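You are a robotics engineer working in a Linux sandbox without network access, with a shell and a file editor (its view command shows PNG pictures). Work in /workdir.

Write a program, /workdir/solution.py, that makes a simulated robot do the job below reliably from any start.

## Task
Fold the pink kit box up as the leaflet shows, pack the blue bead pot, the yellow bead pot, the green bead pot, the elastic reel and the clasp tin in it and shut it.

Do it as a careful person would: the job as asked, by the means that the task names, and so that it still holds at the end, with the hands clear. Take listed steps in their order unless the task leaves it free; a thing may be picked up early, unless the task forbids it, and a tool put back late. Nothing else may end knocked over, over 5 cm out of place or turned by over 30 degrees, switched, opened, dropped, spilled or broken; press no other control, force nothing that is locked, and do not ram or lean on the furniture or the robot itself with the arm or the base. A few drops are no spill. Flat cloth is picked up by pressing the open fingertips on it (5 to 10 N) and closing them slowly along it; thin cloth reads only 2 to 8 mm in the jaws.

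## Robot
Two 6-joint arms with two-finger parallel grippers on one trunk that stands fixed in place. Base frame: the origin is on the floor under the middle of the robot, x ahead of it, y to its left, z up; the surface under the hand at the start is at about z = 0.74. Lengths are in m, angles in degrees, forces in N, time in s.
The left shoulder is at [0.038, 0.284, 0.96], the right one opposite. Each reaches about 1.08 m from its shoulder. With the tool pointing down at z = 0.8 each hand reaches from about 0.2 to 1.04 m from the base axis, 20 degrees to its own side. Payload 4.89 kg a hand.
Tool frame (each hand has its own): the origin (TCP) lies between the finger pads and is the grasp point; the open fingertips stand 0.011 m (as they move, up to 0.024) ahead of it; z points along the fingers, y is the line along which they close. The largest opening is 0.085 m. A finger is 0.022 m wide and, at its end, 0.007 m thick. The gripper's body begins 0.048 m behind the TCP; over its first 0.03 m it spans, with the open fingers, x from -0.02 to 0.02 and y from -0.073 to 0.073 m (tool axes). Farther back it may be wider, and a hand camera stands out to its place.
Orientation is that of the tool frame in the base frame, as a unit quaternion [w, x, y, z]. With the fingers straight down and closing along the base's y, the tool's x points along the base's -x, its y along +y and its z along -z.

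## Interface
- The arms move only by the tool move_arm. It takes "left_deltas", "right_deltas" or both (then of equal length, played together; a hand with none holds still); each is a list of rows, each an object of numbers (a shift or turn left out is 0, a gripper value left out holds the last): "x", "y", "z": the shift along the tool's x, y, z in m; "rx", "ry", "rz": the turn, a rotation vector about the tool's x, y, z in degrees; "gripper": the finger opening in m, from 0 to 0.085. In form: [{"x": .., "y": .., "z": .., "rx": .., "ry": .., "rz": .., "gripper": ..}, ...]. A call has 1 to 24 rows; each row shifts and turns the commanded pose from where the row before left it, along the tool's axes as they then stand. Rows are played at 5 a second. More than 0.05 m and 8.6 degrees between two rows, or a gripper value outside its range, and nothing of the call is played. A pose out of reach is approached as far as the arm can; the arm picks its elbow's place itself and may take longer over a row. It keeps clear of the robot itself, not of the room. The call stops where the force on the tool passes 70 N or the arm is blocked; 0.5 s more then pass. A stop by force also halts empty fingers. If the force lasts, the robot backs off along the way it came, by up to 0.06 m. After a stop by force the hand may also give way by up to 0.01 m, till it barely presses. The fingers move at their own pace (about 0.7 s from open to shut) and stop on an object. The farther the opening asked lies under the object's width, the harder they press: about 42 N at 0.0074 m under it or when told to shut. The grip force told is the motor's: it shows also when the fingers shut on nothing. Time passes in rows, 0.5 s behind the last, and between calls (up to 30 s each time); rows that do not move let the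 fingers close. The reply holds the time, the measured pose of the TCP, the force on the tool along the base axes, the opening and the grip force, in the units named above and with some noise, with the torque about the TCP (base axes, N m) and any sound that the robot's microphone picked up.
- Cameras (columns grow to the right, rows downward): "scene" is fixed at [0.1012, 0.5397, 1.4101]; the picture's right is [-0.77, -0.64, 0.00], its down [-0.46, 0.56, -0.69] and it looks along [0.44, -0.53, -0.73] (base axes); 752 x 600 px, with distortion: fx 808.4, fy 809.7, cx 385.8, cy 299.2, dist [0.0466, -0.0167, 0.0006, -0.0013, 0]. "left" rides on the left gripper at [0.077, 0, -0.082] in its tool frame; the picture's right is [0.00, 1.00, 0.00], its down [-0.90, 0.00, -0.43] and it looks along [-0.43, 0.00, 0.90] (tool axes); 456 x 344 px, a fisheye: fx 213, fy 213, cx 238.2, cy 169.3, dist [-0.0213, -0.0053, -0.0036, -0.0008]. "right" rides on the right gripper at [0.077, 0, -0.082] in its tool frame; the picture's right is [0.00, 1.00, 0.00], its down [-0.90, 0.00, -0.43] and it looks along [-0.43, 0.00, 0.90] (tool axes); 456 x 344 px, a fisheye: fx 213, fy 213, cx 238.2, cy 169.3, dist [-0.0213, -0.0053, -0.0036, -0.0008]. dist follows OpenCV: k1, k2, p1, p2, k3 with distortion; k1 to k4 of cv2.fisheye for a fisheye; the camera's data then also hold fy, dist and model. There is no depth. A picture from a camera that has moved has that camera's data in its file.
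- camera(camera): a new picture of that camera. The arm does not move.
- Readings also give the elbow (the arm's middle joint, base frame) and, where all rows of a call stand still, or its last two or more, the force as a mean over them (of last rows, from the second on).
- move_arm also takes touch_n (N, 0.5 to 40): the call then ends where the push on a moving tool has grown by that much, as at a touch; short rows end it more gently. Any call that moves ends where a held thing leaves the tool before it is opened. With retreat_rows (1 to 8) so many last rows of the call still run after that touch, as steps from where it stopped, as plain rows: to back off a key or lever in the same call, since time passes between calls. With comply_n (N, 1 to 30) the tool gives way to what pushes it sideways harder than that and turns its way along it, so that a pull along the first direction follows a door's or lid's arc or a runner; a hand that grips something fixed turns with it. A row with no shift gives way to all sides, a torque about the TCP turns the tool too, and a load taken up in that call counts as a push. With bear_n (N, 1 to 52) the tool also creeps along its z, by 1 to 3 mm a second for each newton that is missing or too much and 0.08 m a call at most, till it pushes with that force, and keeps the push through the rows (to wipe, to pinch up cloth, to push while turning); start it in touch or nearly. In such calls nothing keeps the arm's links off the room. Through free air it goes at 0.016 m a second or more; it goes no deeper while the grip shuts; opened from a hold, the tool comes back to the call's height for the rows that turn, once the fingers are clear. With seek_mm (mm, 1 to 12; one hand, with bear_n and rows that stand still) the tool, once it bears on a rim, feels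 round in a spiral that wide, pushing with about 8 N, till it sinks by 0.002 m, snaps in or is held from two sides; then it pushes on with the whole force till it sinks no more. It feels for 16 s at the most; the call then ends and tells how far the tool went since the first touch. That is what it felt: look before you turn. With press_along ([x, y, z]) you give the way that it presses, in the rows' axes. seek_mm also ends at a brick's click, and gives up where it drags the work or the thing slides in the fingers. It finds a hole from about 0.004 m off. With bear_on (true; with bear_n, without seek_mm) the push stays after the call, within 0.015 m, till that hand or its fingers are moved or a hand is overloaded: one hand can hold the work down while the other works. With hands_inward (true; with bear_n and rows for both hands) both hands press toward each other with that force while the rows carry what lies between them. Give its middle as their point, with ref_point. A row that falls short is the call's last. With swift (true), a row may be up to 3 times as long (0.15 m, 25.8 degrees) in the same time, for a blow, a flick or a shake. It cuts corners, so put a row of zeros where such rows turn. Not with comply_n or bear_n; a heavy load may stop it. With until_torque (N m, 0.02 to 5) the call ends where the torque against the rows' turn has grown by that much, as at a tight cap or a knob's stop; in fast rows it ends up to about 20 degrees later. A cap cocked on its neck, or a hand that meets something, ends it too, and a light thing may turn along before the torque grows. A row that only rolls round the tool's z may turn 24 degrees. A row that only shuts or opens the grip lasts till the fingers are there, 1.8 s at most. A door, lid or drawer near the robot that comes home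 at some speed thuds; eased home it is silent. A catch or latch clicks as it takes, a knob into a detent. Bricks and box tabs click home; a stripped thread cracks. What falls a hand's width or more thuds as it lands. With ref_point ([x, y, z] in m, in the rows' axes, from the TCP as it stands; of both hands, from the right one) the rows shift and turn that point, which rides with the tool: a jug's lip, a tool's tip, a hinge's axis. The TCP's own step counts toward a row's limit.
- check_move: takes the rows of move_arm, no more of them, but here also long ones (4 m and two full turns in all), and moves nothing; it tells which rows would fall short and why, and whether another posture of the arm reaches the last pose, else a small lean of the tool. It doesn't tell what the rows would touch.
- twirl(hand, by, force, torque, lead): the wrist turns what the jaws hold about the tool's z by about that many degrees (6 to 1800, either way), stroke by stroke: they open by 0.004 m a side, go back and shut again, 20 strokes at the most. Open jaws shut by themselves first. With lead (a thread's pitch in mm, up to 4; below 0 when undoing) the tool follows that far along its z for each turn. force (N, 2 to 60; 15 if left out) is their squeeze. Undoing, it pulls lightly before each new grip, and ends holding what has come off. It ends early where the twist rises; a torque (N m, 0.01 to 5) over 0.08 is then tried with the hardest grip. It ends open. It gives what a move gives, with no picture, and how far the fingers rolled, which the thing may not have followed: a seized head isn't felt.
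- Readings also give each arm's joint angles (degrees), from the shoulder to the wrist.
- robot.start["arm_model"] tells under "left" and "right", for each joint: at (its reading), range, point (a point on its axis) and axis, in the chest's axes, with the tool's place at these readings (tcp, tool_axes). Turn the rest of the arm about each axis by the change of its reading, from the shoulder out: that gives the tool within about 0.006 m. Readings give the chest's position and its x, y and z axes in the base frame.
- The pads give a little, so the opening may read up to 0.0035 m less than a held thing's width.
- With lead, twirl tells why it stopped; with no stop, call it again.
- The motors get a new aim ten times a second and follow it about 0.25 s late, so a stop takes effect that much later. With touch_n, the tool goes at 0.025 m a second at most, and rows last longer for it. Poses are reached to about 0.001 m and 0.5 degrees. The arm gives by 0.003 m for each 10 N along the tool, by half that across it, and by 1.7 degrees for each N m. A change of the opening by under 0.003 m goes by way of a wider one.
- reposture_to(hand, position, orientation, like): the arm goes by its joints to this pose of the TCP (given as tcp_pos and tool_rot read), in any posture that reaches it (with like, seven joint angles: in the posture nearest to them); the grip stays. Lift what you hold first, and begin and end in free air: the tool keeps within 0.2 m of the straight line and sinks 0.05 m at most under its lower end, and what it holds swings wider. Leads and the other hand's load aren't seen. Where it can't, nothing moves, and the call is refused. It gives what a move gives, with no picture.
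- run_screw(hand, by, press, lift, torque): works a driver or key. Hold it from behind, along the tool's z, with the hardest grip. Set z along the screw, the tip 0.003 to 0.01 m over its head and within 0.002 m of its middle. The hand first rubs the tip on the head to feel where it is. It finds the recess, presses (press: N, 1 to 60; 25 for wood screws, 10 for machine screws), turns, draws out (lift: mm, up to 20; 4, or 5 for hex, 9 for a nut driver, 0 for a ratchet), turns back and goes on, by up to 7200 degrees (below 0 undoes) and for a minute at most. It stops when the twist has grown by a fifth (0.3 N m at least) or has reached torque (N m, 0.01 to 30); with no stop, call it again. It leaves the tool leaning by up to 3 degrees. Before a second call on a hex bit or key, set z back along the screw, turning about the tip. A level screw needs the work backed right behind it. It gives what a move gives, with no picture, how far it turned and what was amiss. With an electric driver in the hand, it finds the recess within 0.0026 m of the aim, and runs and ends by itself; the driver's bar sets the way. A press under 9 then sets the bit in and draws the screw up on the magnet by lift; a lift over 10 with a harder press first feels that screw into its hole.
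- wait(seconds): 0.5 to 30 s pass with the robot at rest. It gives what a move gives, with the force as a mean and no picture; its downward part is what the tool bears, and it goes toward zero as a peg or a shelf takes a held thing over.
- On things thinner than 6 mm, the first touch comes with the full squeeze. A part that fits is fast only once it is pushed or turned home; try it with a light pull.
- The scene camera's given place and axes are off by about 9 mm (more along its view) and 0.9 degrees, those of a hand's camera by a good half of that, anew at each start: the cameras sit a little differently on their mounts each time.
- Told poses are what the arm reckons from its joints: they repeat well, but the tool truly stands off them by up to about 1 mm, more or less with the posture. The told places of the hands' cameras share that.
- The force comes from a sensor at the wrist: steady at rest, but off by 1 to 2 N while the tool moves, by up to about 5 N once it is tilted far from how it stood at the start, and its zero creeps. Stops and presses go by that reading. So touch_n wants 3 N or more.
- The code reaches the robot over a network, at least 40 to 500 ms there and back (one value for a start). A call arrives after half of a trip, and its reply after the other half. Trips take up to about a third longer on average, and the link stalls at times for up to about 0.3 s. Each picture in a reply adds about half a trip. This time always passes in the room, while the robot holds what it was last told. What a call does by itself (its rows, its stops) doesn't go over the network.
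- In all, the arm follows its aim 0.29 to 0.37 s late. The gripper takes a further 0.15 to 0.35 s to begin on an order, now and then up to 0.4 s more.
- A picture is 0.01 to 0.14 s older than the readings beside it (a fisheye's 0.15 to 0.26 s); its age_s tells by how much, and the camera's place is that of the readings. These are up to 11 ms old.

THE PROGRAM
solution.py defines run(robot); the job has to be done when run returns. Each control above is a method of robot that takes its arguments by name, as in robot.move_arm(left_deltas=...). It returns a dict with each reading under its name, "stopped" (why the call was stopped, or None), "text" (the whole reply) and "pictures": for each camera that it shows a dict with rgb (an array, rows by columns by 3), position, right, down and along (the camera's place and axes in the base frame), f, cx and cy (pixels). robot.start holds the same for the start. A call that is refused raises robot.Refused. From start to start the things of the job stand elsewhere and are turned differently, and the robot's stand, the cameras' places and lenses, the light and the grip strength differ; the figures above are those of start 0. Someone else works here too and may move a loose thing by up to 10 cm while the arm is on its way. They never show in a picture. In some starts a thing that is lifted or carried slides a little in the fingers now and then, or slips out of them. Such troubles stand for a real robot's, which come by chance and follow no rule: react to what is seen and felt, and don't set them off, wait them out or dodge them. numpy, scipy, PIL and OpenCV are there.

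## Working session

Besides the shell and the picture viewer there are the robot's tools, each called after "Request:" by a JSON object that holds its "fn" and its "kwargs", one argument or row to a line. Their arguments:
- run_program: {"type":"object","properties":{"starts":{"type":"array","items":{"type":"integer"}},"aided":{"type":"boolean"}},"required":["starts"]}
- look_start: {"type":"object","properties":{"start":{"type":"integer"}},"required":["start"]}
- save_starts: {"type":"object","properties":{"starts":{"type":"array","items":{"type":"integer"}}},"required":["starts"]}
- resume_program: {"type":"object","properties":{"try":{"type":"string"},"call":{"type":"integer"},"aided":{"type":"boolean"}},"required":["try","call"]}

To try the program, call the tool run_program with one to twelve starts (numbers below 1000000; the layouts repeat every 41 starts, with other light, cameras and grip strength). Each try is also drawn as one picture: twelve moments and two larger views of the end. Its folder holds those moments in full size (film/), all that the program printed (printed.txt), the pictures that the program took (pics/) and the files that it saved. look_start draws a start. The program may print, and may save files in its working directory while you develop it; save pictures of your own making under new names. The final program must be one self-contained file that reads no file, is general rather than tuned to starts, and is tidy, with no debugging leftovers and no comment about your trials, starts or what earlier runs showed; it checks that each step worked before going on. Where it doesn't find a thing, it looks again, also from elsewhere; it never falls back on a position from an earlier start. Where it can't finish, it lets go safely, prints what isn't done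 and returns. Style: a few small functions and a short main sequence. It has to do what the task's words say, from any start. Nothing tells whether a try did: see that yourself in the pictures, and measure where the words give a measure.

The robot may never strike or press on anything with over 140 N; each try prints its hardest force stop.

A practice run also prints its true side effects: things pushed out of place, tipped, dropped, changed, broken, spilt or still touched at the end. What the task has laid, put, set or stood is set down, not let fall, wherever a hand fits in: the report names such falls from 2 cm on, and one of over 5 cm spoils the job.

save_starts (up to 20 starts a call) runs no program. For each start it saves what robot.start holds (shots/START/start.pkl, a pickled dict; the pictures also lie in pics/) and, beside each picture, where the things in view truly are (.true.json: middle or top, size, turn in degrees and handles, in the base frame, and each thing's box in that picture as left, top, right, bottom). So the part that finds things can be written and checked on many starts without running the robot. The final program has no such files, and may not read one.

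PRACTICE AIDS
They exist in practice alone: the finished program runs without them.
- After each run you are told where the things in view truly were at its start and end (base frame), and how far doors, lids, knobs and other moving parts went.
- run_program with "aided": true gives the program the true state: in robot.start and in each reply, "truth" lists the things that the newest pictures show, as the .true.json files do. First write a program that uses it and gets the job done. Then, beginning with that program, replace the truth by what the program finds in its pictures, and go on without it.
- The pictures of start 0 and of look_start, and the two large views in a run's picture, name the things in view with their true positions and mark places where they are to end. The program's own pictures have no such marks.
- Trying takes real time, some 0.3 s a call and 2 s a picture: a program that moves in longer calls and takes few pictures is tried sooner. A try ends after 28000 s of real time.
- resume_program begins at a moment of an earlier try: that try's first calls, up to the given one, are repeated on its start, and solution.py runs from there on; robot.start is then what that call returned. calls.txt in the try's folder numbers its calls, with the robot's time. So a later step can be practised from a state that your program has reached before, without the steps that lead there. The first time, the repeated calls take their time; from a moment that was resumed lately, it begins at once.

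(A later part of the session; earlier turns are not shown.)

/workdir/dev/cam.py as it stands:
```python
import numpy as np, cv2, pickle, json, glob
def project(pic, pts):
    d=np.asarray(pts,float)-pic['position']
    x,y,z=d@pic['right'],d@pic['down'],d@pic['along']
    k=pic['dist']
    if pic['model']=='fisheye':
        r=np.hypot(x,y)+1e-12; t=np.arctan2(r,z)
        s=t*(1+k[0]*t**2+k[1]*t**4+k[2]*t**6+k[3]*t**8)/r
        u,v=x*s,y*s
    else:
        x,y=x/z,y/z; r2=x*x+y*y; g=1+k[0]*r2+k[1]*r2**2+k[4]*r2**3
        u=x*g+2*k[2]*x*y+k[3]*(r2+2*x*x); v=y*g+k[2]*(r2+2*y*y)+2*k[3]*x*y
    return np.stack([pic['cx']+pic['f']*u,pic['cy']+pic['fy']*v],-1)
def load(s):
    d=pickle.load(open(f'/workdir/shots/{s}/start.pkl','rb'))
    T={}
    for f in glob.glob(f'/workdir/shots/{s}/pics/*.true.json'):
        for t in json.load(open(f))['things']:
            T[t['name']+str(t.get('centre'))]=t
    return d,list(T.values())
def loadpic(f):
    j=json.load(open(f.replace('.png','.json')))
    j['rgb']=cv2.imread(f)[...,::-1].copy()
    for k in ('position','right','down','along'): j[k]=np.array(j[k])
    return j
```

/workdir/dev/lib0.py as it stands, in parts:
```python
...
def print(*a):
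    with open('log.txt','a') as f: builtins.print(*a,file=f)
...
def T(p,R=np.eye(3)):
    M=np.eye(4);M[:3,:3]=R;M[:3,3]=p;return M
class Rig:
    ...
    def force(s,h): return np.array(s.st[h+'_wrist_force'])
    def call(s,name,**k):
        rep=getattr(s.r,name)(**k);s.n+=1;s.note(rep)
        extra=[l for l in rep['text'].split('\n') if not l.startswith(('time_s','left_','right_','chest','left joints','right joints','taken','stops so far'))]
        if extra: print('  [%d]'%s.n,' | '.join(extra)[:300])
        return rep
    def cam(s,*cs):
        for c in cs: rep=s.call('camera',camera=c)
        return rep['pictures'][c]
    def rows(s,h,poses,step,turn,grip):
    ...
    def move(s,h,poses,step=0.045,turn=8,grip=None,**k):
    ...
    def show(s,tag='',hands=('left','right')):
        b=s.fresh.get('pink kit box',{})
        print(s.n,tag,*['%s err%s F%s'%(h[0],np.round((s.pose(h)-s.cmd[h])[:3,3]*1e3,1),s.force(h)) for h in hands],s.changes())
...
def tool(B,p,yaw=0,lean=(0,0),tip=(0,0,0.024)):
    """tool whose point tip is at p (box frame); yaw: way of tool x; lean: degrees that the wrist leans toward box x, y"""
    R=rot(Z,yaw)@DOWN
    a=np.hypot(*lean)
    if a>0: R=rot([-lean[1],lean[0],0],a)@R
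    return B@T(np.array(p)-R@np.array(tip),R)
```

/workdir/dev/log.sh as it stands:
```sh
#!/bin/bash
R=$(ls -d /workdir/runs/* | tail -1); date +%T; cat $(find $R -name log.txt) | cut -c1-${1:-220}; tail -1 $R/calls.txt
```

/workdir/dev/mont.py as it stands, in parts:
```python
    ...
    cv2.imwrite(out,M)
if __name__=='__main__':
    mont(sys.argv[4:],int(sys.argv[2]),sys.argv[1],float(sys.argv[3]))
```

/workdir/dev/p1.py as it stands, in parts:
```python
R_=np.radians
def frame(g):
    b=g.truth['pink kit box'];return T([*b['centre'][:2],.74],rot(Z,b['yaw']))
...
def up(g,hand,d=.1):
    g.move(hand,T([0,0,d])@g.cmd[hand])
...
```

View /workdir/dev/m.png

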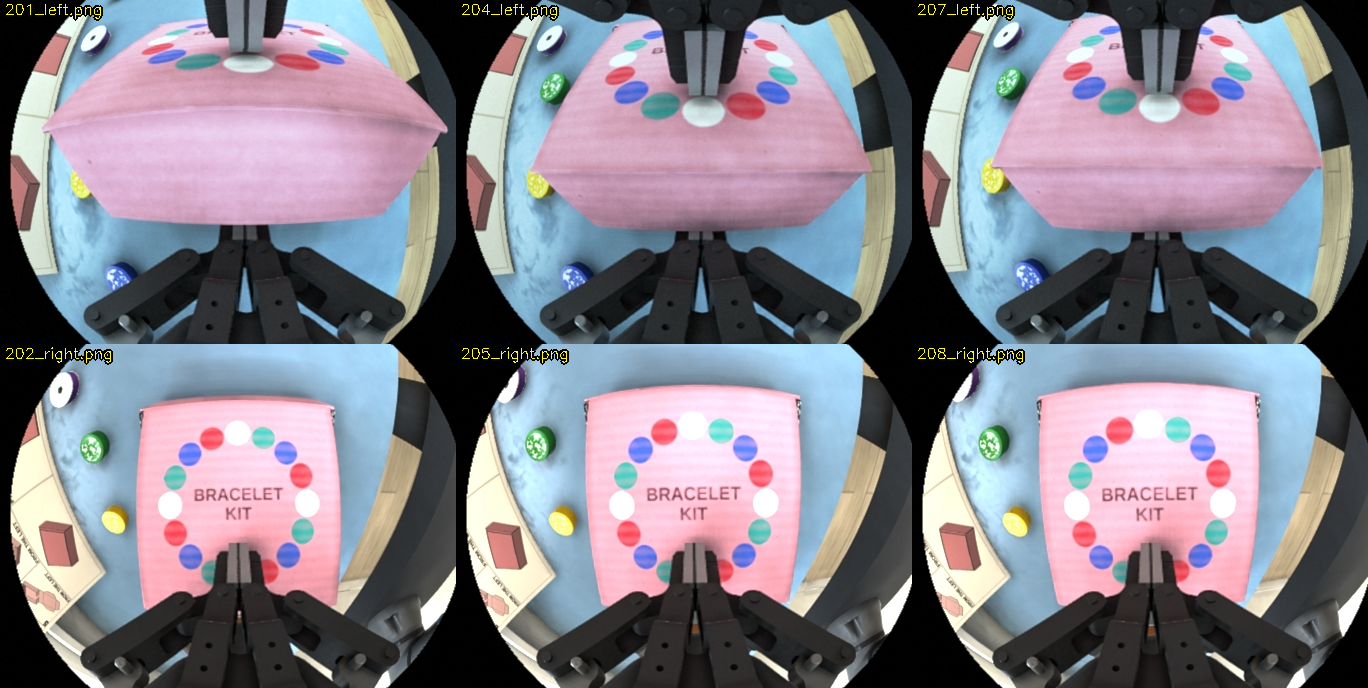

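```bash
cd /workdir; cat > dev/e.py <<'EOF'
def run(robot):
    g=Rig(robot);g.cmd['left']=T([-.0021,-.0015,-.0063])@g.cmd['left']
    g.cam('left');B=frame(g);g.show()
    f=lambda y,z,lean=0:tool(B,[0,y,z],yaw=90,tip=(-.011,0,.0235),lean=(0,lean))
    lid=lambda phi,d,lean=15:f(.0818-d*np.cos(R_(phi))+.002*np.sin(R_(phi)),.051+d*np.sin(R_(phi))+.002*np.cos(R_(phi))+.022*max(0,np.sin(R_(lean+phi)))*0,lean)
    def see(tag):
        g.cam('scene');g.show(tag);print('   lid',g.truth['pink kit box lid']['pivot'])
    g.move('right',[lid(p,.11) for p in (85,75,65,55,48,42,36,31)],step=.012);see('31')
    s=lambda y,z:tool(B,[0,y,z],yaw=-90,tip=(-.011,0,.0235),lean=(0,-10))
    up(g,'left',.015);see('off')
    g.move('left',[B@T([0,-.1,.02])@np.linalg.inv(B)@g.cmd['left'],tool(B,[0,-.2,.08]),s(-.15,.06),s(-.10,.056)])
    g.move('right',[lid(p,.11) for p in (25,20)],step=.005);see('20')
    g.move('left',s(-.069,.056),step=.004);see('pushed')
    for p in (15,11,7):
        g.move('right',lid(p,.11)@T([0,0,-.003]),step=.004);see('phi %d'%p)
        if g.force('right')[2]>10: return
    g.move('left',[s(-.1,.056),s(-.15,.1)],step=.02);see('out')
    v=lambda y,z:tool(B,[0,y,z],yaw=90,tip=(0,0,.0235))
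    for z in (.062,.057,.053,.050,.047):
        g.move('right',v(-.035,z),step=.003);see('z %s'%z)
        if g.force('right')[2]>8: break
    g.call('wait',seconds=15);see('dwell')
    g.move('right',v(-.035,.09),step=.003);see('free')
    g.call('wait',seconds=5);see('later')
EOF
cat dev/lib0.py dev/p1.py dev/e.py > solution.py
```

```text
(no output)
```

Request:
{"fn": "resume_program", "kwargs": {
  "try": "036_start32",
  "call": 156,
  "aided": true
}}

```text
start 32: the program ran to its end; ended at 398 s after 17 calls; force stops 0; side effects: kit box roll is still touched; kit box lid is still touched; kit box flap is still touched; picture: runs/038_start32/film.png
truly, at the start (base frame, m): pink kit box middle [0.425, 0.013, 0.741], turned -179.0 degrees; bead pot middle [0.56, 0.255, 0.748], turned 164.0 degrees; pink kit box inside top [0.425, 0.011, 0.743], turned -179.0 degrees; bead pot middle [0.601, 0.151, 0.748], turned -125.0 degrees; bead pot middle [0.597, 0.046, 0.748], turned 159.0 degrees; elastic reel middle [0.632, -0.039, 0.748], turned -80.0 degrees; clasp tin middle [0.632, -0.172, 0.748], turned 91.0 degrees; leaflet middle [0.784, 0.071, 0.873], turned -89.0 degrees; pink kit box left lid wing middle [0.519, -0.197, 0.741], turned to 0.0 degrees (shut 90.0, open 0.0); pink kit box left back ear middle [0.528, -0.092, 0.741], turned to 0.0 degrees (shut 90.0, open 0.0); pink kit box left front ear middle [0.525, 0.122, 0.741], turned to -0.0 degrees (shut 90.0, open 0.0); pink kit box lid middle [0.427, -0.195, 0.741], turned to -0.0 degrees (shut 90.0, open 0.0); pink kit box left side middle [0.527, 0.014, 0.741], turned to -0.0 degrees (shut 90.0, open 0.0); pink kit box back wall middle [0.426, -0.094, 0.741],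 turned to -0.0 degrees (shut 90.0, open 0.0); orange t-shirt middle [0.487, 0.474, 0.77], its own corners (two of the hem, then the upper outer ends) [[0.505, 0.467, 0.745], [0.471, 0.525, 0.745], [0.449, 0.561, 0.749], [0.553, 0.401, 0.745]], the middle of its top edge [0.487, 0.589, 0.745], 24% lying open; pink kit box lid flap middle [0.429, -0.292, 0.741], turned to -0.0 degrees (shut 90.0, open 0.0)
truly, at the end (base frame, m): pink kit box middle [0.432, 0.102, 0.741], turned 179.0 degrees; bead pot middle [0.56, 0.255, 0.748], turned 164.0 degrees; pink kit box inside top [0.432, 0.1, 0.743], turned 179.0 degrees; bead pot middle [0.601, 0.151, 0.748], turned -125.0 degrees; bead pot middle [0.597, 0.046, 0.748], turned 159.0 degrees; elastic reel middle [0.632, -0.039, 0.748], turned -80.0 degrees; clasp tin middle [0.632, -0.172, 0.748], turned 91.0 degrees; pink kit box wall top middle [0.433, 0.18, 0.792], turned to 82.7 degrees (shut 90.0, open 0.0); pink kit box lid middle [0.432, 0.095, 0.807], turned to 79.1 degrees (shut 90.0, open 0.0); pink kit box inner wall middle [0.433, 0.176, 0.768], turned to 96.4 degrees (shut 90.0, open 0.0); pink kit box front wall middle [0.433, 0.183, 0.767], turned to 89.4 degrees (shut 90.0, open 0.0); pink kit box left lid wing middle [0.504, 0.101, 0.788], turned to 89.3 degrees (shut 90.0, open 0.0); pink kit box right lid wing middle [0.359, 0.102, 0.788], turned to 87.6 degrees (shut 90.0, open 0.0); pink kit box left side middle [0.509, 0.101, 0.767], turned to 89.3 degrees (shut 90.0, open 0.0); pink kit box right side middle [0.355, 0.102, 0.767], turned to 89.3 degrees (shut 90.0, open 0.0); pink kit box back wall middle [0.431, 0.02, 0.767], turned to 89.5 degrees (shut 90.0, open 0.0)
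truly, parts that move: pink kit box left lid wing turns from 90 (shut) to 0 (open) degrees: 0 at the start, 0 to 89.3 on the way, 89.3 at the end; pink kit box left back ear turns from 90 (shut) to 0 (open) degrees: 0 at the start, 0 to 0 on the way, 0 at the end; pink kit box left front ear turns from 90 (shut) to 0 (open) degrees: -0 at the start, -0 to -0 on the way, -0 at the end; pink kit box lid turns from 90 (shut) to 0 (open) degrees: -0 at the start, -0 to 79.2 on the way, 79.1 at the end; pink kit box left side turns from 90 (shut) to 0 (open) degrees: -0 at the start, -0 to 89.3 on the way, 89.3 at the end; pink kit box back wall turns from 90 (shut) to 0 (open) degrees: -0 at the start, -0 to 90.5 on the way, 89.5 at the end; pink kit box lid flap turns from 90 (shut) to 0 (open) degrees: -0 at the start, -0 to 113.5 on the way, 111.7 at the end; pink kit box wall top turns from 90 (shut) to 0 (open) degrees: 82.3 at the start, 82.3 to 82.7 on the way, 82.7 at the end
```

```bash
cd /workdir; bash dev/log.sh
```

```text
13:36:28
1  l err[2.1 1.5 6.3] F[ 1.4  2.4 17.5] r err[0. 0. 0.] F[-0.9 -1.7  0. ] box=(0.432, 0.095, 0.743, 179.0, 1) fw=90.5 iw=96.8 l=10.4 lf=79.4 llw=89.3 ls=89.3 rlw=86.2 rs=89.3 wt=82.3
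3 31 l err[2.1 1.2 6.3] F[ 1.4  1.2 17.8] r err[0.4 0.  0.7] F[ 0.7 -1.6  1. ] box=(0.432, 0.095, 0.742, 179.0, 0) fw=89.7 l=58.2 rlw=87.2
   lid [0.431, 0.014, 0.792]
5 off l err[0.5 0.8 0. ] F[ 1.5 -0.3 -0.8] r err[0.4 0.1 0.6] F[ 0.8 -1.2  0.9] box=(0.432, 0.095, 0.741, 179.0, 0) bw=90.5
   lid [0.431, 0.014, 0.791]
9 20 l err[-0.   0.5  0.4] F[ 0.1 -0.1 -0.9] r err[0.6 0.4 0.4] F[-0.3 -1.7  1.2] box=(0.432, 0.102, 0.741, 179.0, 0) l=68.2
   lid [0.431, 0.021, 0.791]
11 pushed l err[0.6 1.2 0.2] F[-0.1  2.6  1.1] r err[0.6 0.3 0.6] F[-0.3 -1.8  1.4] lf=108.2
   lid [0.431, 0.021, 0.791]
13 phi 15 l err[0.6 1.2 0.2] F[0.2 1.8 1.3] r err[ 0.8 -0.2  0.9] F[-0.4 -0.7  1.8] l=71.7 lf=111.0
   lid [0.431, 0.02, 0.791]
15 phi 11 l err[0.6 1.2 0.2] F[0.5 1.3 0.8] r err[ 0.6 -0.2  1.4] F[ 0.4 -1.5  3.5] l=75.8 lf=113.5
   lid [0.431, 0.02, 0.791]
17 phi 7 l err[ 0.3  2.3 -0.4] F[0.7 5.9 0.4] r err[ 0.7 -1.9  5.1] F[-3.  -7.9 13.1] l=79.1 lf=111.7
   lid [0.431, 0.02, 0.791]
173 397.7 s camera
```

```bash
cd /workdir; sed -i 's/for p in (15,11,7):/for p in (15,10):/' dev/e.py; cat dev/lib0.py dev/p1.py dev/e.py > solution.py
```

```text
(no output)
```

Request:
{"fn": "resume_program", "kwargs": {
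  "try": "036_start32",
  "call": 156,
  "aided": true
}}

```text
start 32: the program ran to its end; ended at 433 s after 33 calls; force stops 0; side effects: none; picture: runs/039_start32/film.png
truly, at the start (base frame, m): pink kit box middle [0.425, 0.013, 0.741], turned -179.0 degrees; bead pot middle [0.56, 0.255, 0.748], turned 164.0 degrees; pink kit box inside top [0.425, 0.011, 0.743], turned -179.0 degrees; bead pot middle [0.601, 0.151, 0.748], turned -125.0 degrees; bead pot middle [0.597, 0.046, 0.748], turned 159.0 degrees; elastic reel middle [0.632, -0.039, 0.748], turned -80.0 degrees; clasp tin middle [0.632, -0.172, 0.748], turned 91.0 degrees; leaflet middle [0.784, 0.071, 0.873], turned -89.0 degrees; pink kit box left lid wing middle [0.519, -0.197, 0.741], turned to 0.0 degrees (shut 90.0, open 0.0); pink kit box left back ear middle [0.528, -0.092, 0.741], turned to 0.0 degrees (shut 90.0, open 0.0); pink kit box left front ear middle [0.525, 0.122, 0.741], turned to -0.0 degrees (shut 90.0, open 0.0); pink kit box lid middle [0.427, -0.195, 0.741], turned to -0.0 degrees (shut 90.0, open 0.0); pink kit box left side middle [0.527, 0.014, 0.741], turned to -0.0 degrees (shut 90.0, open 0.0); pink kit box back wall middle [0.426, -0.094, 0.741], turned to -0.0 degrees (shut 90.0, open 0.0); orange t-shirt middle [0.487, 0.474, 0.77], its own corners (two of the hem, then the upper outer ends) [[0.505, 0.467, 0.745], [0.471, 0.525, 0.745], [0.449, 0.561, 0.749], [0.553, 0.401, 0.745]], the middle of its top edge [0.487, 0.589, 0.745], 24% lying open; pink kit box lid flap middle [0.429, -0.292, 0.741], turned to -0.0 degrees (shut 90.0, open 0.0)
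truly, at the end (base frame, m): pink kit box middle [0.432, 0.114, 0.741], turned 180.0 degrees; bead pot middle [0.56, 0.255, 0.748], turned 164.0 degrees; pink kit box inside top [0.432, 0.113, 0.743], turned 180.0 degrees; bead pot middle [0.601, 0.151, 0.748], turned -125.0 degrees; bead pot middle [0.597, 0.046, 0.748], turned 159.0 degrees; elastic reel middle [0.632, -0.039, 0.748], turned -80.0 degrees; clasp tin middle [0.632, -0.172, 0.748], turned 91.0 degrees; pink kit box lid middle [0.432, 0.106, 0.799], turned to 87.3 degrees (shut 90.0, open 0.0); pink kit box wall top middle [0.432, 0.193, 0.792], turned to 82.6 degrees (shut 90.0, open 0.0); pink kit box left lid wing middle [0.504, 0.111, 0.78], turned to 89.2 degrees (shut 90.0, open 0.0); pink kit box inner wall middle [0.432, 0.189, 0.768], turned to 96.5 degrees (shut 90.0, open 0.0); pink kit box right lid wing middle [0.359, 0.112, 0.78], turned to 87.8 degrees (shut 90.0, open 0.0); pink kit box front wall middle [0.432, 0.196, 0.767], turned to 89.5 degrees (shut 90.0, open 0.0); pink kit box left side middle [0.508, 0.114, 0.767], turned to 89.5 degrees (shut 90.0, open 0.0); pink kit box right side middle [0.355, 0.115, 0.767], turned to 89.5 degrees (shut 90.0, open 0.0); pink kit box back wall middle [0.431, 0.031, 0.767], turned to 87.0 degrees (shut 90.0, open 0.0)
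truly, parts that move: pink kit box left lid wing turns from 90 (shut) to 0 (open) degrees: 0 at the start, 0 to 89.3 on the way, 89.2 at the end; pink kit box left back ear turns from 90 (shut) to 0 (open) degrees: 0 at the start, 0 to 0 on the way, 0 at the end; pink kit box left front ear turns from 90 (shut) to 0 (open) degrees: -0 at the start, -0 to -0 on the way, -0 at the end; pink kit box lid turns from 90 (shut) to 0 (open) degrees: -0 at the start, -0 to 92.3 on the way, 87.3 at the end; pink kit box left side turns from 90 (shut) to 0 (open) degrees: -0 at the start, -0 to 89.5 on the way, 89.5 at the end; pink kit box back wall turns from 90 (shut) to 0 (open) degrees: -0 at the start, -0 to 90.5 on the way, 87 at the end; pink kit box lid flap turns from 90 (shut) to 0 (open) degrees: -0 at the start, -0 to 113.6 on the way, 90.7 at the end; pink kit box wall top turns from 90 (shut) to 0 (open) degrees: 82.3 at the start, 82.3 to 82.6 on the way, 82.6 at the end
```

```bash
cd /workdir; bash dev/log.sh | tail -n +10
```

```text
   lid [0.43, 0.02, 0.791]
13 phi 15 l err[ 0.   0.5 -0. ] F[0.5 2.9 0.8] r err[0.7 0.4 0.9] F[-0.4 -2.1  1.4] box=(0.431, 0.101, 0.741, 179.0, 0) l=71.6 lf=111.3
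   lid [0.43, 0.02, 0.791]
15 phi 10 l err[ 0.   0.5 -0. ] F[-0.1  2.7  1.4] r err[ 0.6 -0.8  2.8] F[-1.9 -4.1  6.6] l=76.2 lf=113.6
   lid [0.43, 0.02, 0.791]
17 out l err[-0.1  0.2  0.5] F[ 0.4 -0.4 -1. ] r err[0.8 0.  0.7] F[ 0.1 -1.1  0.4] l=78.0 lf=96.8
   lid [0.431, 0.02, 0.791]
19 z 0.062 l err[0.  0.  0.4] F[ 0.3 -0.1 -1. ] r err[0.3 0.4 0.2] F[ 0.  -1.2  0.8] box=(0.431, 0.114, 0.741, 180.0, 0) l=84.9 lf=94.3 rlw=87.7
   lid [0.431, 0.033, 0.791]
21 z 0.057 l err[0.  0.  0.4] F[-0.1 -0.2 -1.2] r err[0.3 0.5 0.6] F[-0.9 -0.4  0.9] l=87.3 lf=92.6
   lid [0.431, 0.033, 0.791]
23 z 0.053 l err[0.  0.  0.4] F[-0.1 -0.4 -1.1] r err[0.1 0.  0.3] F[-0.7 -0.5  0.6] l=90.0 lf=90.2
   lid [0.431, 0.033, 0.791]
25 z 0.05 l err[0.  0.  0.4] F[ 0.  -0.3 -0.9] r err[ 0.2 -0.1  0.9] F[-0.7 -0.3  1.7] l=91.6
   lid [0.431, 0.033, 0.791]
27 z 0.047 l err[-0.1  0.   0.4] F[ 0.  -0.4 -1. ] r err[ 0.1 -0.2  2.5] F[-1.6 -1.1  5.8] l=92.3
   lid [0.431, 0.033, 0.791]
29 dwell l err[-0.1  0.   0.4] F[-0.2  0.8 -0.6] r err[ 0.2 -0.1  2.5] F[-1.2 -1.1  5.9] box=(0.432, 0.114, 0.741, 180.0, 0)
   lid [0.431, 0.033, 0.791]
31 free l err[0.  0.  0.4] F[-0.1  0.  -0.3] r err[ 0.9 -0.1  0.3] F[-0.5 -0.7 -0.3] l=87.3 lf=90.7
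   lid [0.431, 0.03, 0.791]
33 later l err[0.  0.  0.4] F[ 0.8 -0.4 -0.2] r err[ 0.9 -0.1  0.3] F[-0.6 -0.6 -0.3] 
   lid [0.431, 0.03, 0.791]
189 433.2 s camera
```

```bash
cd /workdir; cp dev/e.py dev/e39.py
R=$(ls -d runs/*|tail -1); python3 - <<EOF
import cv2,glob
f=sorted(glob.glob('$R/pics/*scene.png'))
ims=[cv2.resize(cv2.imread(k)[170:380,250:520],None,fx=2,fy=2,interpolation=cv2.INTER_CUBIC) for k in (f[-3],f[-1])]
cv2.imwrite('dev/m.png',cv2.hconcat(ims))
EOF
```

```text
(no output)
```

View /workdir/dev/m.png

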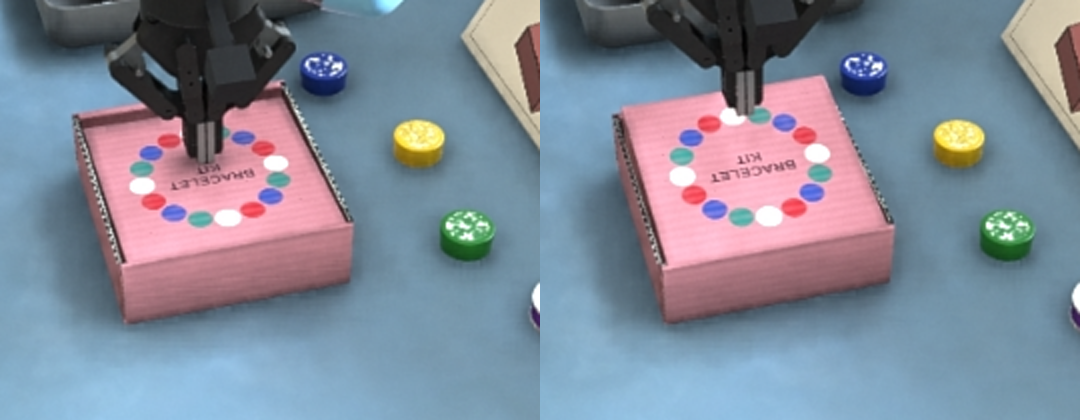

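```bash
cd /workdir
cat > dev/lay.py <<'EOF'
import sys;sys.path.insert(0,'/workdir/dev')
from cam import *
def layout(s):
    d,T=load(s)
    b=[t for t in T if t['name']=='pink kit box'][0]
    return d,T,b['centre'][0]+1j*b['centre'][1],b['yaw']
if __name__=='__main__':
    ims=[];names={}
    for s in range(40):
        try: d,T,c,yaw=layout(s)
        except Exception as e: print(s,e);ims.append(np.zeros((300,250,3),np.uint8));continue
        for t in T: names.setdefault(t['name'],[]).append(s)
        xs=np.arange(250)/330-.5;ys=.42-np.arange(300)/330
        X,Y=np.meshgrid(xs,ys);w=(X+1j*Y)*np.exp(1j*np.radians(yaw))+c
        P=np.stack([w.real,w.imag,np.full(X.shape,.742)],-1)
        out=np.zeros((300,250,3),np.uint8);best=np.full(X.shape,-1.)
        for k in ('scene','left','right'):
            pic=d['pictures'][k];uv=project(pic,P).astype(np.float32)
            im=cv2.remap(pic['rgb'][...,::-1].copy(),uv[...,0],uv[...,1],cv2.INTER_LINEAR)
            f=im.astype(float)+1;B,G,R=f[...,0],f[...,1],f[...,2]
            sc=(f.max(2)>12)*(1+((B>R*1.25)&(G>R*1.1)&(B>60))*2+((R>G*1.15)&(B>G*.92))*3+(f.max(2)>70)*.5)+.01*(k=='scene')
            sc[(P-pic['position'])@pic['along']<0]=-1
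            m=sc>best;out[m]=im[m];best[m]=sc[m]
        r=(0-c)*np.exp(-1j*np.radians(yaw));r=r/abs(r)
        cv2.arrowedLine(out,(165,139),(int(165+40*r.real),int(139-40*r.imag)),(0,0,0),1)
        cv2.putText(out,'%d'%s,(2,14),0,.5,(0,255,255),2)
        ims.append(out)
    cv2.imwrite('/workdir/dev/m.png',cv2.vconcat([cv2.hconcat(ims[i:i+8]) for i in range(0,40,8)]))
    print({k:len(set(v)) for k,v in names.items() if 'kit box' not in k})
EOF
python3 dev/lay.py
```

```text
{'bead pot': 40, 'elastic reel': 40, 'clasp tin': 40, 'leaflet': 29, 'orange t-shirt': 29, 'grey basket': 20}
```

View /workdir/dev/m.png

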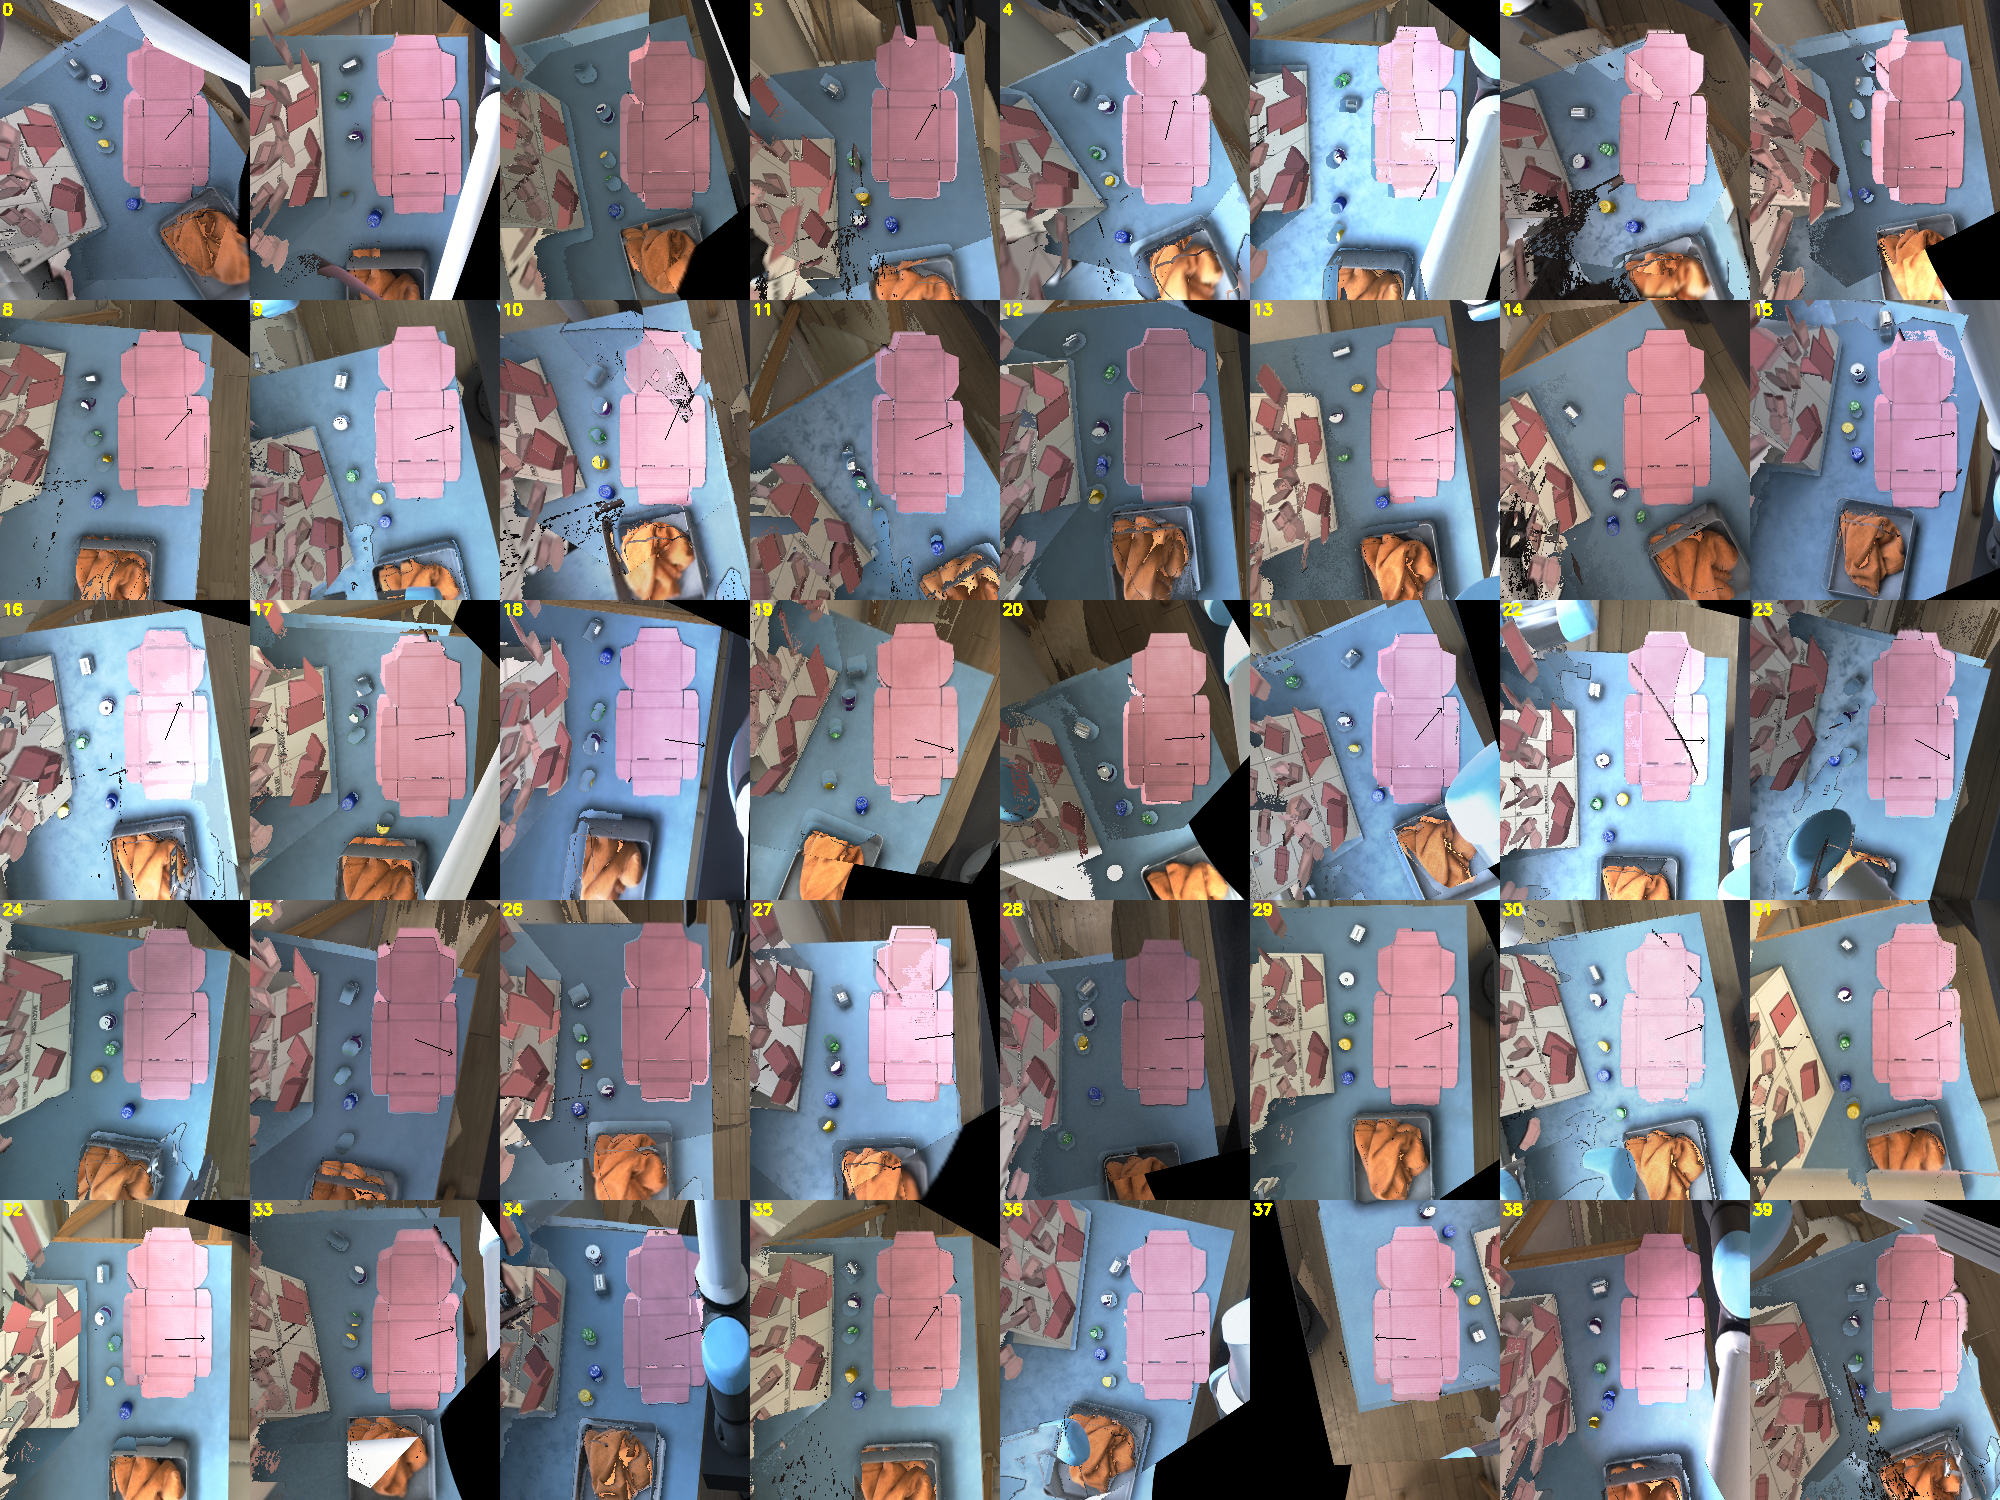

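```bash
cd /workdir; cat > /tmp/avg.py <<'EOF'
import sys;sys.path.insert(0,'/workdir/dev');sys.path.insert(0,'/tmp')
from lay import *
from scipy.optimize import least_squares
S=2500
def rectm(pic,c,yaw):
    xs=np.arange(-.15,.15,1/S);ys=np.arange(.345,-.205,-1/S)
    X,Y=np.meshgrid(xs,ys);w=(X+1j*Y)*np.exp(1j*np.radians(yaw))+c
    uv=project(pic,np.stack([w.real,w.imag,np.full(X.shape,.7426)],-1)).astype(np.float32)
    return cv2.remap(pic['rgb'][...,::-1].copy(),uv[...,0],uv[...,1],cv2.INTER_CUBIC)
half=[(0,-.186),(.025,-.186),(.025,-.189),(.061,-.189),(.061,-.186),(.072,-.186),(.072,-.136),(.115,-.136),(.127,-.124),(.127,.124),(.115,.136),(.072,.136),(.1,.16),(.1105,.182),(.1105,.264),(.072,.28),(.066,.285),(.055,.3256),(0,.3256)]
poly=np.array(half+[(-x,y) for x,y in half[::-1]])
ref=np.zeros((1375,750),np.uint8);cv2.fillPoly(ref,[np.int32(np.c_[(poly[:,0]+.15)*S,(.345-poly[:,1])*S]*16)],255,shift=4)
ref=cv2.GaussianBlur(ref.astype(np.float32)/255,(0,0),6)
acc=[];
for s in (1,8,9,13,14,18,19,25,28,29,31,35,38):
    d,T,c,yaw=layout(s)
    for k in ('scene',):
        im=rectm(d['pictures'][k],c,yaw)[:1375,:750];f=im.astype(np.float32)+1
        m=((f[...,2]>f[...,1]*1.1)&(f[...,0]>f[...,1]*.92)).astype(np.float32)
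        if abs(m.sum()/ref.sum()-1)>.06: continue
        W=np.eye(3,dtype=np.float32)
        try:
            for sg in (25,6): cc,W=cv2.findTransformECC(cv2.GaussianBlur(ref,(0,0),sg),cv2.GaussianBlur(cv2.GaussianBlur(m,(0,0),6),(0,0),sg),W,cv2.MOTION_HOMOGRAPHY,(3,40,1e-6),None,1)
        except Exception: continue
        print(s,k,round(cc,4))
        if cc>.994: acc.append(cv2.warpPerspective(im,W,(750,1375),flags=cv2.INTER_CUBIC|cv2.WARP_INVERSE_MAP).astype(float))
im=np.uint8(np.mean(acc,0)*1.1)
for x in range(-14,15):
    u=int((x/100+.15)*S);cv2.line(im,(u,0),(u,8),(0,0,0));cv2.putText(im,'%d'%abs(x),(u-6,22),0,.35,(0,0,0))
    for y in range(-20,34): im[int((.345-y/100)*S),u]=0;im[int((.345-y/100)*S)+1,u]=255
for y in range(-20,34):
    v=int((.345-y/100)*S);cv2.putText(im,'%d'%y,(2,v+4),0,.35,(0,0,0))
cv2.imwrite('/workdir/dev/m.png',im);np.save('/tmp/avg.npy',np.mean(acc,0))
f=np.mean(acc,0);m=((f[...,2]>f[...,1]*1.12)).astype(np.uint8);m=cv2.morphologyEx(m,cv2.MORPH_CLOSE,np.ones((7,7)))
m=((m.astype(float)+m[:,::-1])>=1).astype(np.uint8)
c=max(cv2.findContours(m,cv2.RETR_EXTERNAL,cv2.CHAIN_APPROX_NONE)[0],key=len)
p=cv2.approxPolyDP(c,1.6,True)[:,0];p=np.c_[p[:,0]/S-.15,.345-p[:,1]/S]
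print([tuple(np.round(q,4).tolist()) for q in p if q[0]>0])
EOF
python3 /tmp/avg.py
```

```text
1 scene 0.9943
9 scene 0.9942
13 scene 0.9949
18 scene 0.9947
19 scene 0.9934
25 scene 0.9934
28 scene 0.9941
29 scene 0.9948
31 scene 0.9944
35 scene 0.9942
38 scene 0.9437
[(0.0224, -0.1862), (0.0292, -0.1894), (0.0568, -0.1894), (0.062, -0.1866), (0.0692, -0.1862), (0.0716, -0.1838), (0.0748, -0.1362), (0.0764, -0.1322), (0.0784, -0.1318), (0.0832, -0.1366), (0.1148, -0.1362), (0.1172, -0.1338), (0.1256, -0.1154), (0.1256, -0.0806), (0.1276, -0.0702), (0.1268, 0.0806), (0.1248, 0.087), (0.1244, 0.1182), (0.1176, 0.1334), (0.1136, 0.139), (0.1112, 0.1398), (0.0824, 0.1398), (0.0812, 0.1406), (0.0812, 0.1426), (0.0892, 0.149), (0.102, 0.1654), (0.1132, 0.1866), (0.1132, 0.2602), (0.112, 0.263), (0.1088, 0.265), (0.0808, 0.275), (0.0728, 0.2794), (0.0716, 0.2842), (0.0672, 0.2866), (0.0652, 0.289), (0.0556, 0.3234), (0.0532, 0.3258)]
```

View /workdir/dev/m.png

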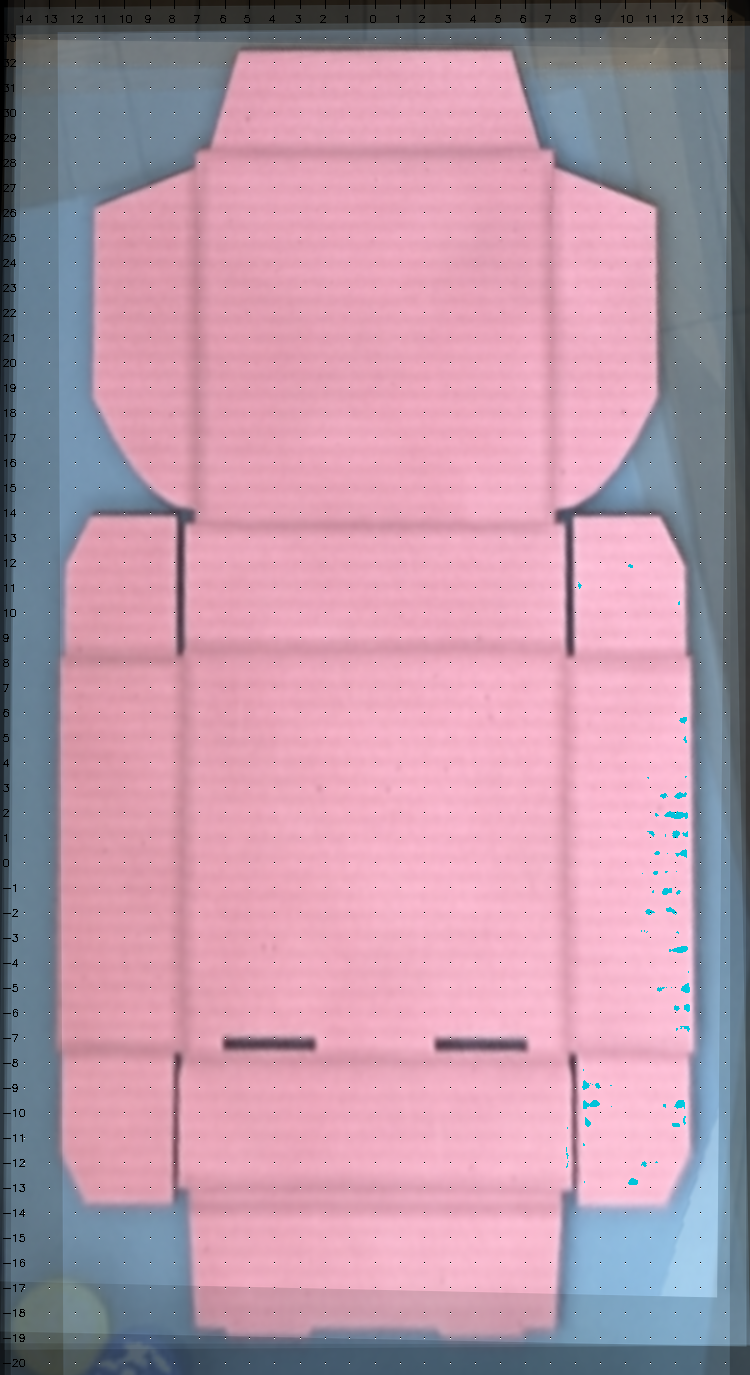

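```bash
cd /workdir; cat > /tmp/avg2.py <<'EOF'
import sys;sys.path.insert(0,'/workdir/dev')
from lay import *
seen={}
for s in range(40):
    d,T,c,yaw=layout(s)
    for t in T:
        if 'size' in t: seen.setdefault(t['name'],set()).add(tuple(t['size']))
for k,v in seen.items(): print(k,list(v)[:2],len(v))
S=2500;f=np.load('/tmp/avg.npy');g=f.sum(2)
U=lambda x:(x+.15)*S;V=lambda y:(.345-y)*S
def dip(p):
    p=p-np.linspace(p[0],p[-1],len(p));w=np.clip(-p+.3*p.min(),0,None);return (w*np.arange(len(p))).sum()/w.sum()
def hy(x,y): v=int(V(y))-16;u=int(U(x));return (u,v+dip(g[v:v+33,u-12:u+13].mean(1)))
def vx(x,y): v=int(V(y));u=int(U(x))-16;return (u+dip(g[v-20:v+21,u:u+33].mean(0)),v)
obs=[(hy(x,y+o),1,y) for x in(-.01,.01) for y,o in((-.0815,.002),)]+[(hy(x,y+o),1,y) for x in(-.05,.05) for y,o in((.0818,.003),(.1319,.003),(.2846,0))]+[(hy(x,y+o),1,y) for x in(-.1,.1) for y,o in((.0782,.003),(-.0781,.002))]
obs+=[(vx(x,y),0,x) for x in(-.0765,.0765) for y in(-.05,.06)]+[(vx(x,y),0,x) for x in(-.072,.072) for y in(.17,.25)]
from scipy.optimize import least_squares
def H(p,q):
    q=np.array(q,float).reshape(-1,2);w=np.c_[q[:,0]/S-.15,.345-q[:,1]/S,np.ones(len(q))]@(np.eye(3)+np.r_[p,0].reshape(3,3)).T;return w[:,:2]/w[:,2:]
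r=least_squares(lambda p:[H(p,q)[0,a]-t for q,a,t in obs],np.zeros(8));print(np.round(r.fun*1e3,1))
R=f[...,2];m=((R>f[...,1]*1.1)&(R>cv2.dilate(R,np.ones((15,15)))*.72)).astype(np.uint8)
c=max(cv2.findContours(m,cv2.RETR_EXTERNAL,cv2.CHAIN_APPROX_NONE)[0],key=len)
p=H(r.x,cv2.approxPolyDP(c,2,True)[:,0])
print([tuple(np.round(q*1e3,1).tolist()) for q in p])
EOF
python3 /tmp/avg2.py
```

```text
pink kit box [(0.153, 0.163, 0.003)] 1
bead pot [(0.037, 0.037, 0.017)] 1
pink kit box inside [(0.126, 0.126)] 1
elastic reel [(0.044, 0.044, 0.017)] 1
clasp tin [(0.051, 0.035, 0.017)] 1
leaflet [(0.42, 0.193, 0.265)] 1
grey basket [(0.28, 0.235, 0.04)] 1
[ 0.1 -0.1  0.4 -0.5  0.2  0.6 -0.6  0.  -0.1  0.   0.  -0.1 -0.1  0.1
 -0.1  0.2  0.1 -0.1  0.2 -0.3]
[(-52.7, 326.5), (-55.1, 325.3), (-65.7, 287.6), (-66.9, 285.9), (-72.2, 283.9), (-73.0, 278.1), (-110.9, 262.9), (-113.7, 260.4), (-113.3, 182.4), (-105.5, 167.3), (-94.0, 151.0), (-82.2, 141.2), (-73.7, 139.2), (-71.7, 136.3), (-72.1, 133.5), (-75.7, 131.5), (-76.1, 129.0), (-75.6, 83.7), (-78.0, 78.9), (-80.0, 80.9), (-80.6, 135.1), (-114.2, 135.1), (-124.2, 116.1), (-124.4, 81.3), (-126.4, 77.2), (-126.4, -33.2), (-124.2, -120.1), (-116.5, -136.2), (-114.1, -138.5), (-83.9, -139.1), (-80.7, -137.9), (-80.2, -79.8), (-77.8, -79.0), (-76.6, -80.5), (-76.6, -84.5), (-77.7, -87.6), (-78.0, -131.6), (-74.0, -134.0), (-72.3, -169.9), (-71.1, -172.2), (-71.5, -183.1), (-69.5, -186.6), (-60.4, -186.9), (-57.6, -189.6), (-28.3, -189.8), (-21.2, -186.6), (22.9, -186.7), (28.4, -189.4), (55.2, -189.6), (60.7, -186.8), (67.8, -186.4), (71.0, -183.2), (73.6, -133.8), (77.6, -131.5), (78.1, -124.1), (77.9, -88.8), (76.8, -79.8), (78.8, -78.2), (80.3, -79.8), (80.0, -132.6), (81.1, -136.9), (84.7, -138.1), (113.0, -137.5), (117.0, -133.2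), (124.6, -115.6), (124.2, -80.3), (126.6, -75.6), (126.5, 77.1), (124.6, 79.9), (124.5, 115.3), (114.3, 135.1), (81.0, 135.1), (80.6, 80.3), (78.2, 78.7), (76.2, 83.5), (76.6, 130.6), (75.8, 132.2), (72.6, 133.5), (72.6, 137.5), (73.8, 138.7), (80.2, 139.9), (86.7, 143.6), (97.2, 154.1), (105.3, 166.2), (113.9, 183.3), (114.2, 260.5), (73.1, 278.4), (72.7, 284.1), (67.0, 286.2), (55.4, 326.0)]
```

```bash
cd /workdir; python3 - <<'EOF'
import sys;sys.path.insert(0,'dev')
from cam import *
d,T=load(0)
for h in('left','right'):
    m=d['arm_model'][h];print(h,{k:v for k,v in m.items() if k!='joints'})
    for j in m['joints']: print('  ',j)
print([k for k in d]); print(d['text'][:100])
P=np.array([[*load(s)[0]['left_tcp_pos'],*load(s)[0]['right_tcp_pos']] for s in range(40)]);print(P.min(0),P.max(0))
print({tuple(load(s)[0]['left_tool_rot']) for s in range(40)},{tuple(load(s)[0]['chest position']) for s in range(40)})
for t in T:
    if t['name'] in('leaflet','grey basket','bead pot','clasp tin','pink kit box lid'): print(t)
p=d['pictures']['left'];print({k:v for k,v in p.items() if k!='rgb'})
EOF
```

```text
left {'at': [9.0, 21.82, 0.0, 85.92, 107.73, 89.98, 9.01], 'range': [[-170.0, 170.0], [-95.0, 112.0], [0.0, 0.0], [2.0, 164.0], [-66.0, 273.0], [-170.0, 170.0], [-175.0, 175.0]], 'point': [[0.06, 0.42, 0.0], [0.0384, 0.2837, 0.0], [0.0384, 0.2837, 0.0], [0.215, 0.3884, 0.3945], [0.5837, 0.3299, 0.2751], [0.5638, 0.2045, 0.2751], [0.6626, 0.1888, 0.1751]], 'axis': [[0.0, 0.0, -1.0], [0.1565, 0.9877, 0.0], [0.0, 0.0, 0.0], [0.1565, 0.9877, 0.0], [-0.1565, -0.9877, 0.0], [0.9877, -0.1565, -0.0002], [0.0003, 0.0003, 1.0]], 'slides': [False, False, False, False, False, False, False], 'tcp': [0.6625, 0.1888, 0.033], 'tool_axes': [[-1.0, 0.0, 0.0003], [0.0, 1.0, -0.0003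], [-0.0003, -0.0003, -1.0]]}Traceback (most recent call last):
  File "<stdin>", line 6, in <module>
KeyError: 'joints'
```

```bash
cd /workdir; cat > /tmp/col.py <<'EOF'
import sys;sys.path.insert(0,'/workdir/dev')
from lay import *
np.set_printoptions(precision=2,suppress=True,linewidth=200)
out={}
def samp(pic,P):
    uv=project(pic,P);ok=(uv[:,0]>20)&(uv[:,0]<440)&(uv[:,1]>5)&(uv[:,1]<335)
    c=pic['rgb'][uv[ok,1].astype(int),uv[ok,0].astype(int)].astype(float)+4
    return c[c.max(1)>50]
tiles=[]
for s in range(40):
    d,T,c,yaw=layout(s)
    W=lambda x,y,z:(lambda w:np.c_[w.real,w.imag,np.full(len(w),z)])((x+1j*y)*np.exp(1j*np.radians(yaw))+c)
    r=np.random.rand(2,400)
    for k in('left','right'):
        pic=d['pictures'][k]
        def add(n,P,m=150):
            v=samp(pic,P)
            if len(v)>m: v=np.median(v,0);out.setdefault(n,[]).append([np.log(v[0]/v[1]),np.log(v[2]/v[1]),v[1],s])
        add('pink',W(r[0]*.2-.1,r[1]*.3-.1,.742))
        add('table',W(-.14-r[0]*.04,r[1]*.3-.2,.74))
        for t in T:
            if t['name'] in('bead pot','elastic reel','clasp tin'):
                uv=project(pic,np.array([t['centre']]))[0].astype(int)
                if 40<uv[0]<420 and 25<uv[1]<200: tiles.append(cv2.resize(pic['rgb'][uv[1]-20:uv[1]+20,uv[0]-20:uv[0]+20,::-1],(64,64)))
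            if t['name']=='orange t-shirt': add('shirt',t['centre']+np.c_[r.T*.06-.03,r[0]*0])
for k,v in out.items():
    v=np.array(v);print(k,len(v));print(np.percentile(v[:,:3],[0,3,10,50,90,97,100],axis=0).T)
v=np.array(out['pink']);print(v[np.argsort(v[:,0])[:5]])
print(len(tiles));tiles=tiles[:100];tiles+=[tiles[0]*0]*(-len(tiles)%20)
cv2.imwrite('/workdir/dev/m.png',cv2.vconcat([cv2.hconcat(tiles[i:i+20]) for i in range(0,len(tiles),20)]))
EOF
python3 /tmp/col.py
```

```text
table 79
[[ -0.43  -0.33  -0.29  -0.22  -0.19  -0.17  -0.15]
 [  0.05   0.08   0.1    0.14   0.21   0.24   0.25]
 [106.   113.36 121.6  150.   198.8  209.66 215.  ]]
shirt 25
[[  0.02   0.08   0.14   0.33   0.5    0.52   0.56]
 [ -0.55  -0.54  -0.49  -0.45  -0.38  -0.32  -0.23]
 [ 88.    97.36 125.   176.   222.6  232.56 234.  ]]
pink 69
[[  0.03   0.07   0.13   0.29   0.38   0.39   0.44]
 [  0.03   0.04   0.07   0.1    0.16   0.2    0.2 ]
 [127.   137.24 149.9  176.   220.   230.36 234.  ]]
[[  0.03   0.16 196.     5.  ]
 [  0.07   0.1  234.     9.  ]
 [  0.07   0.08 216.    16.  ]
 [  0.11   0.1  232.     4.  ]
 [  0.11   0.08 220.    36.  ]]
307
```

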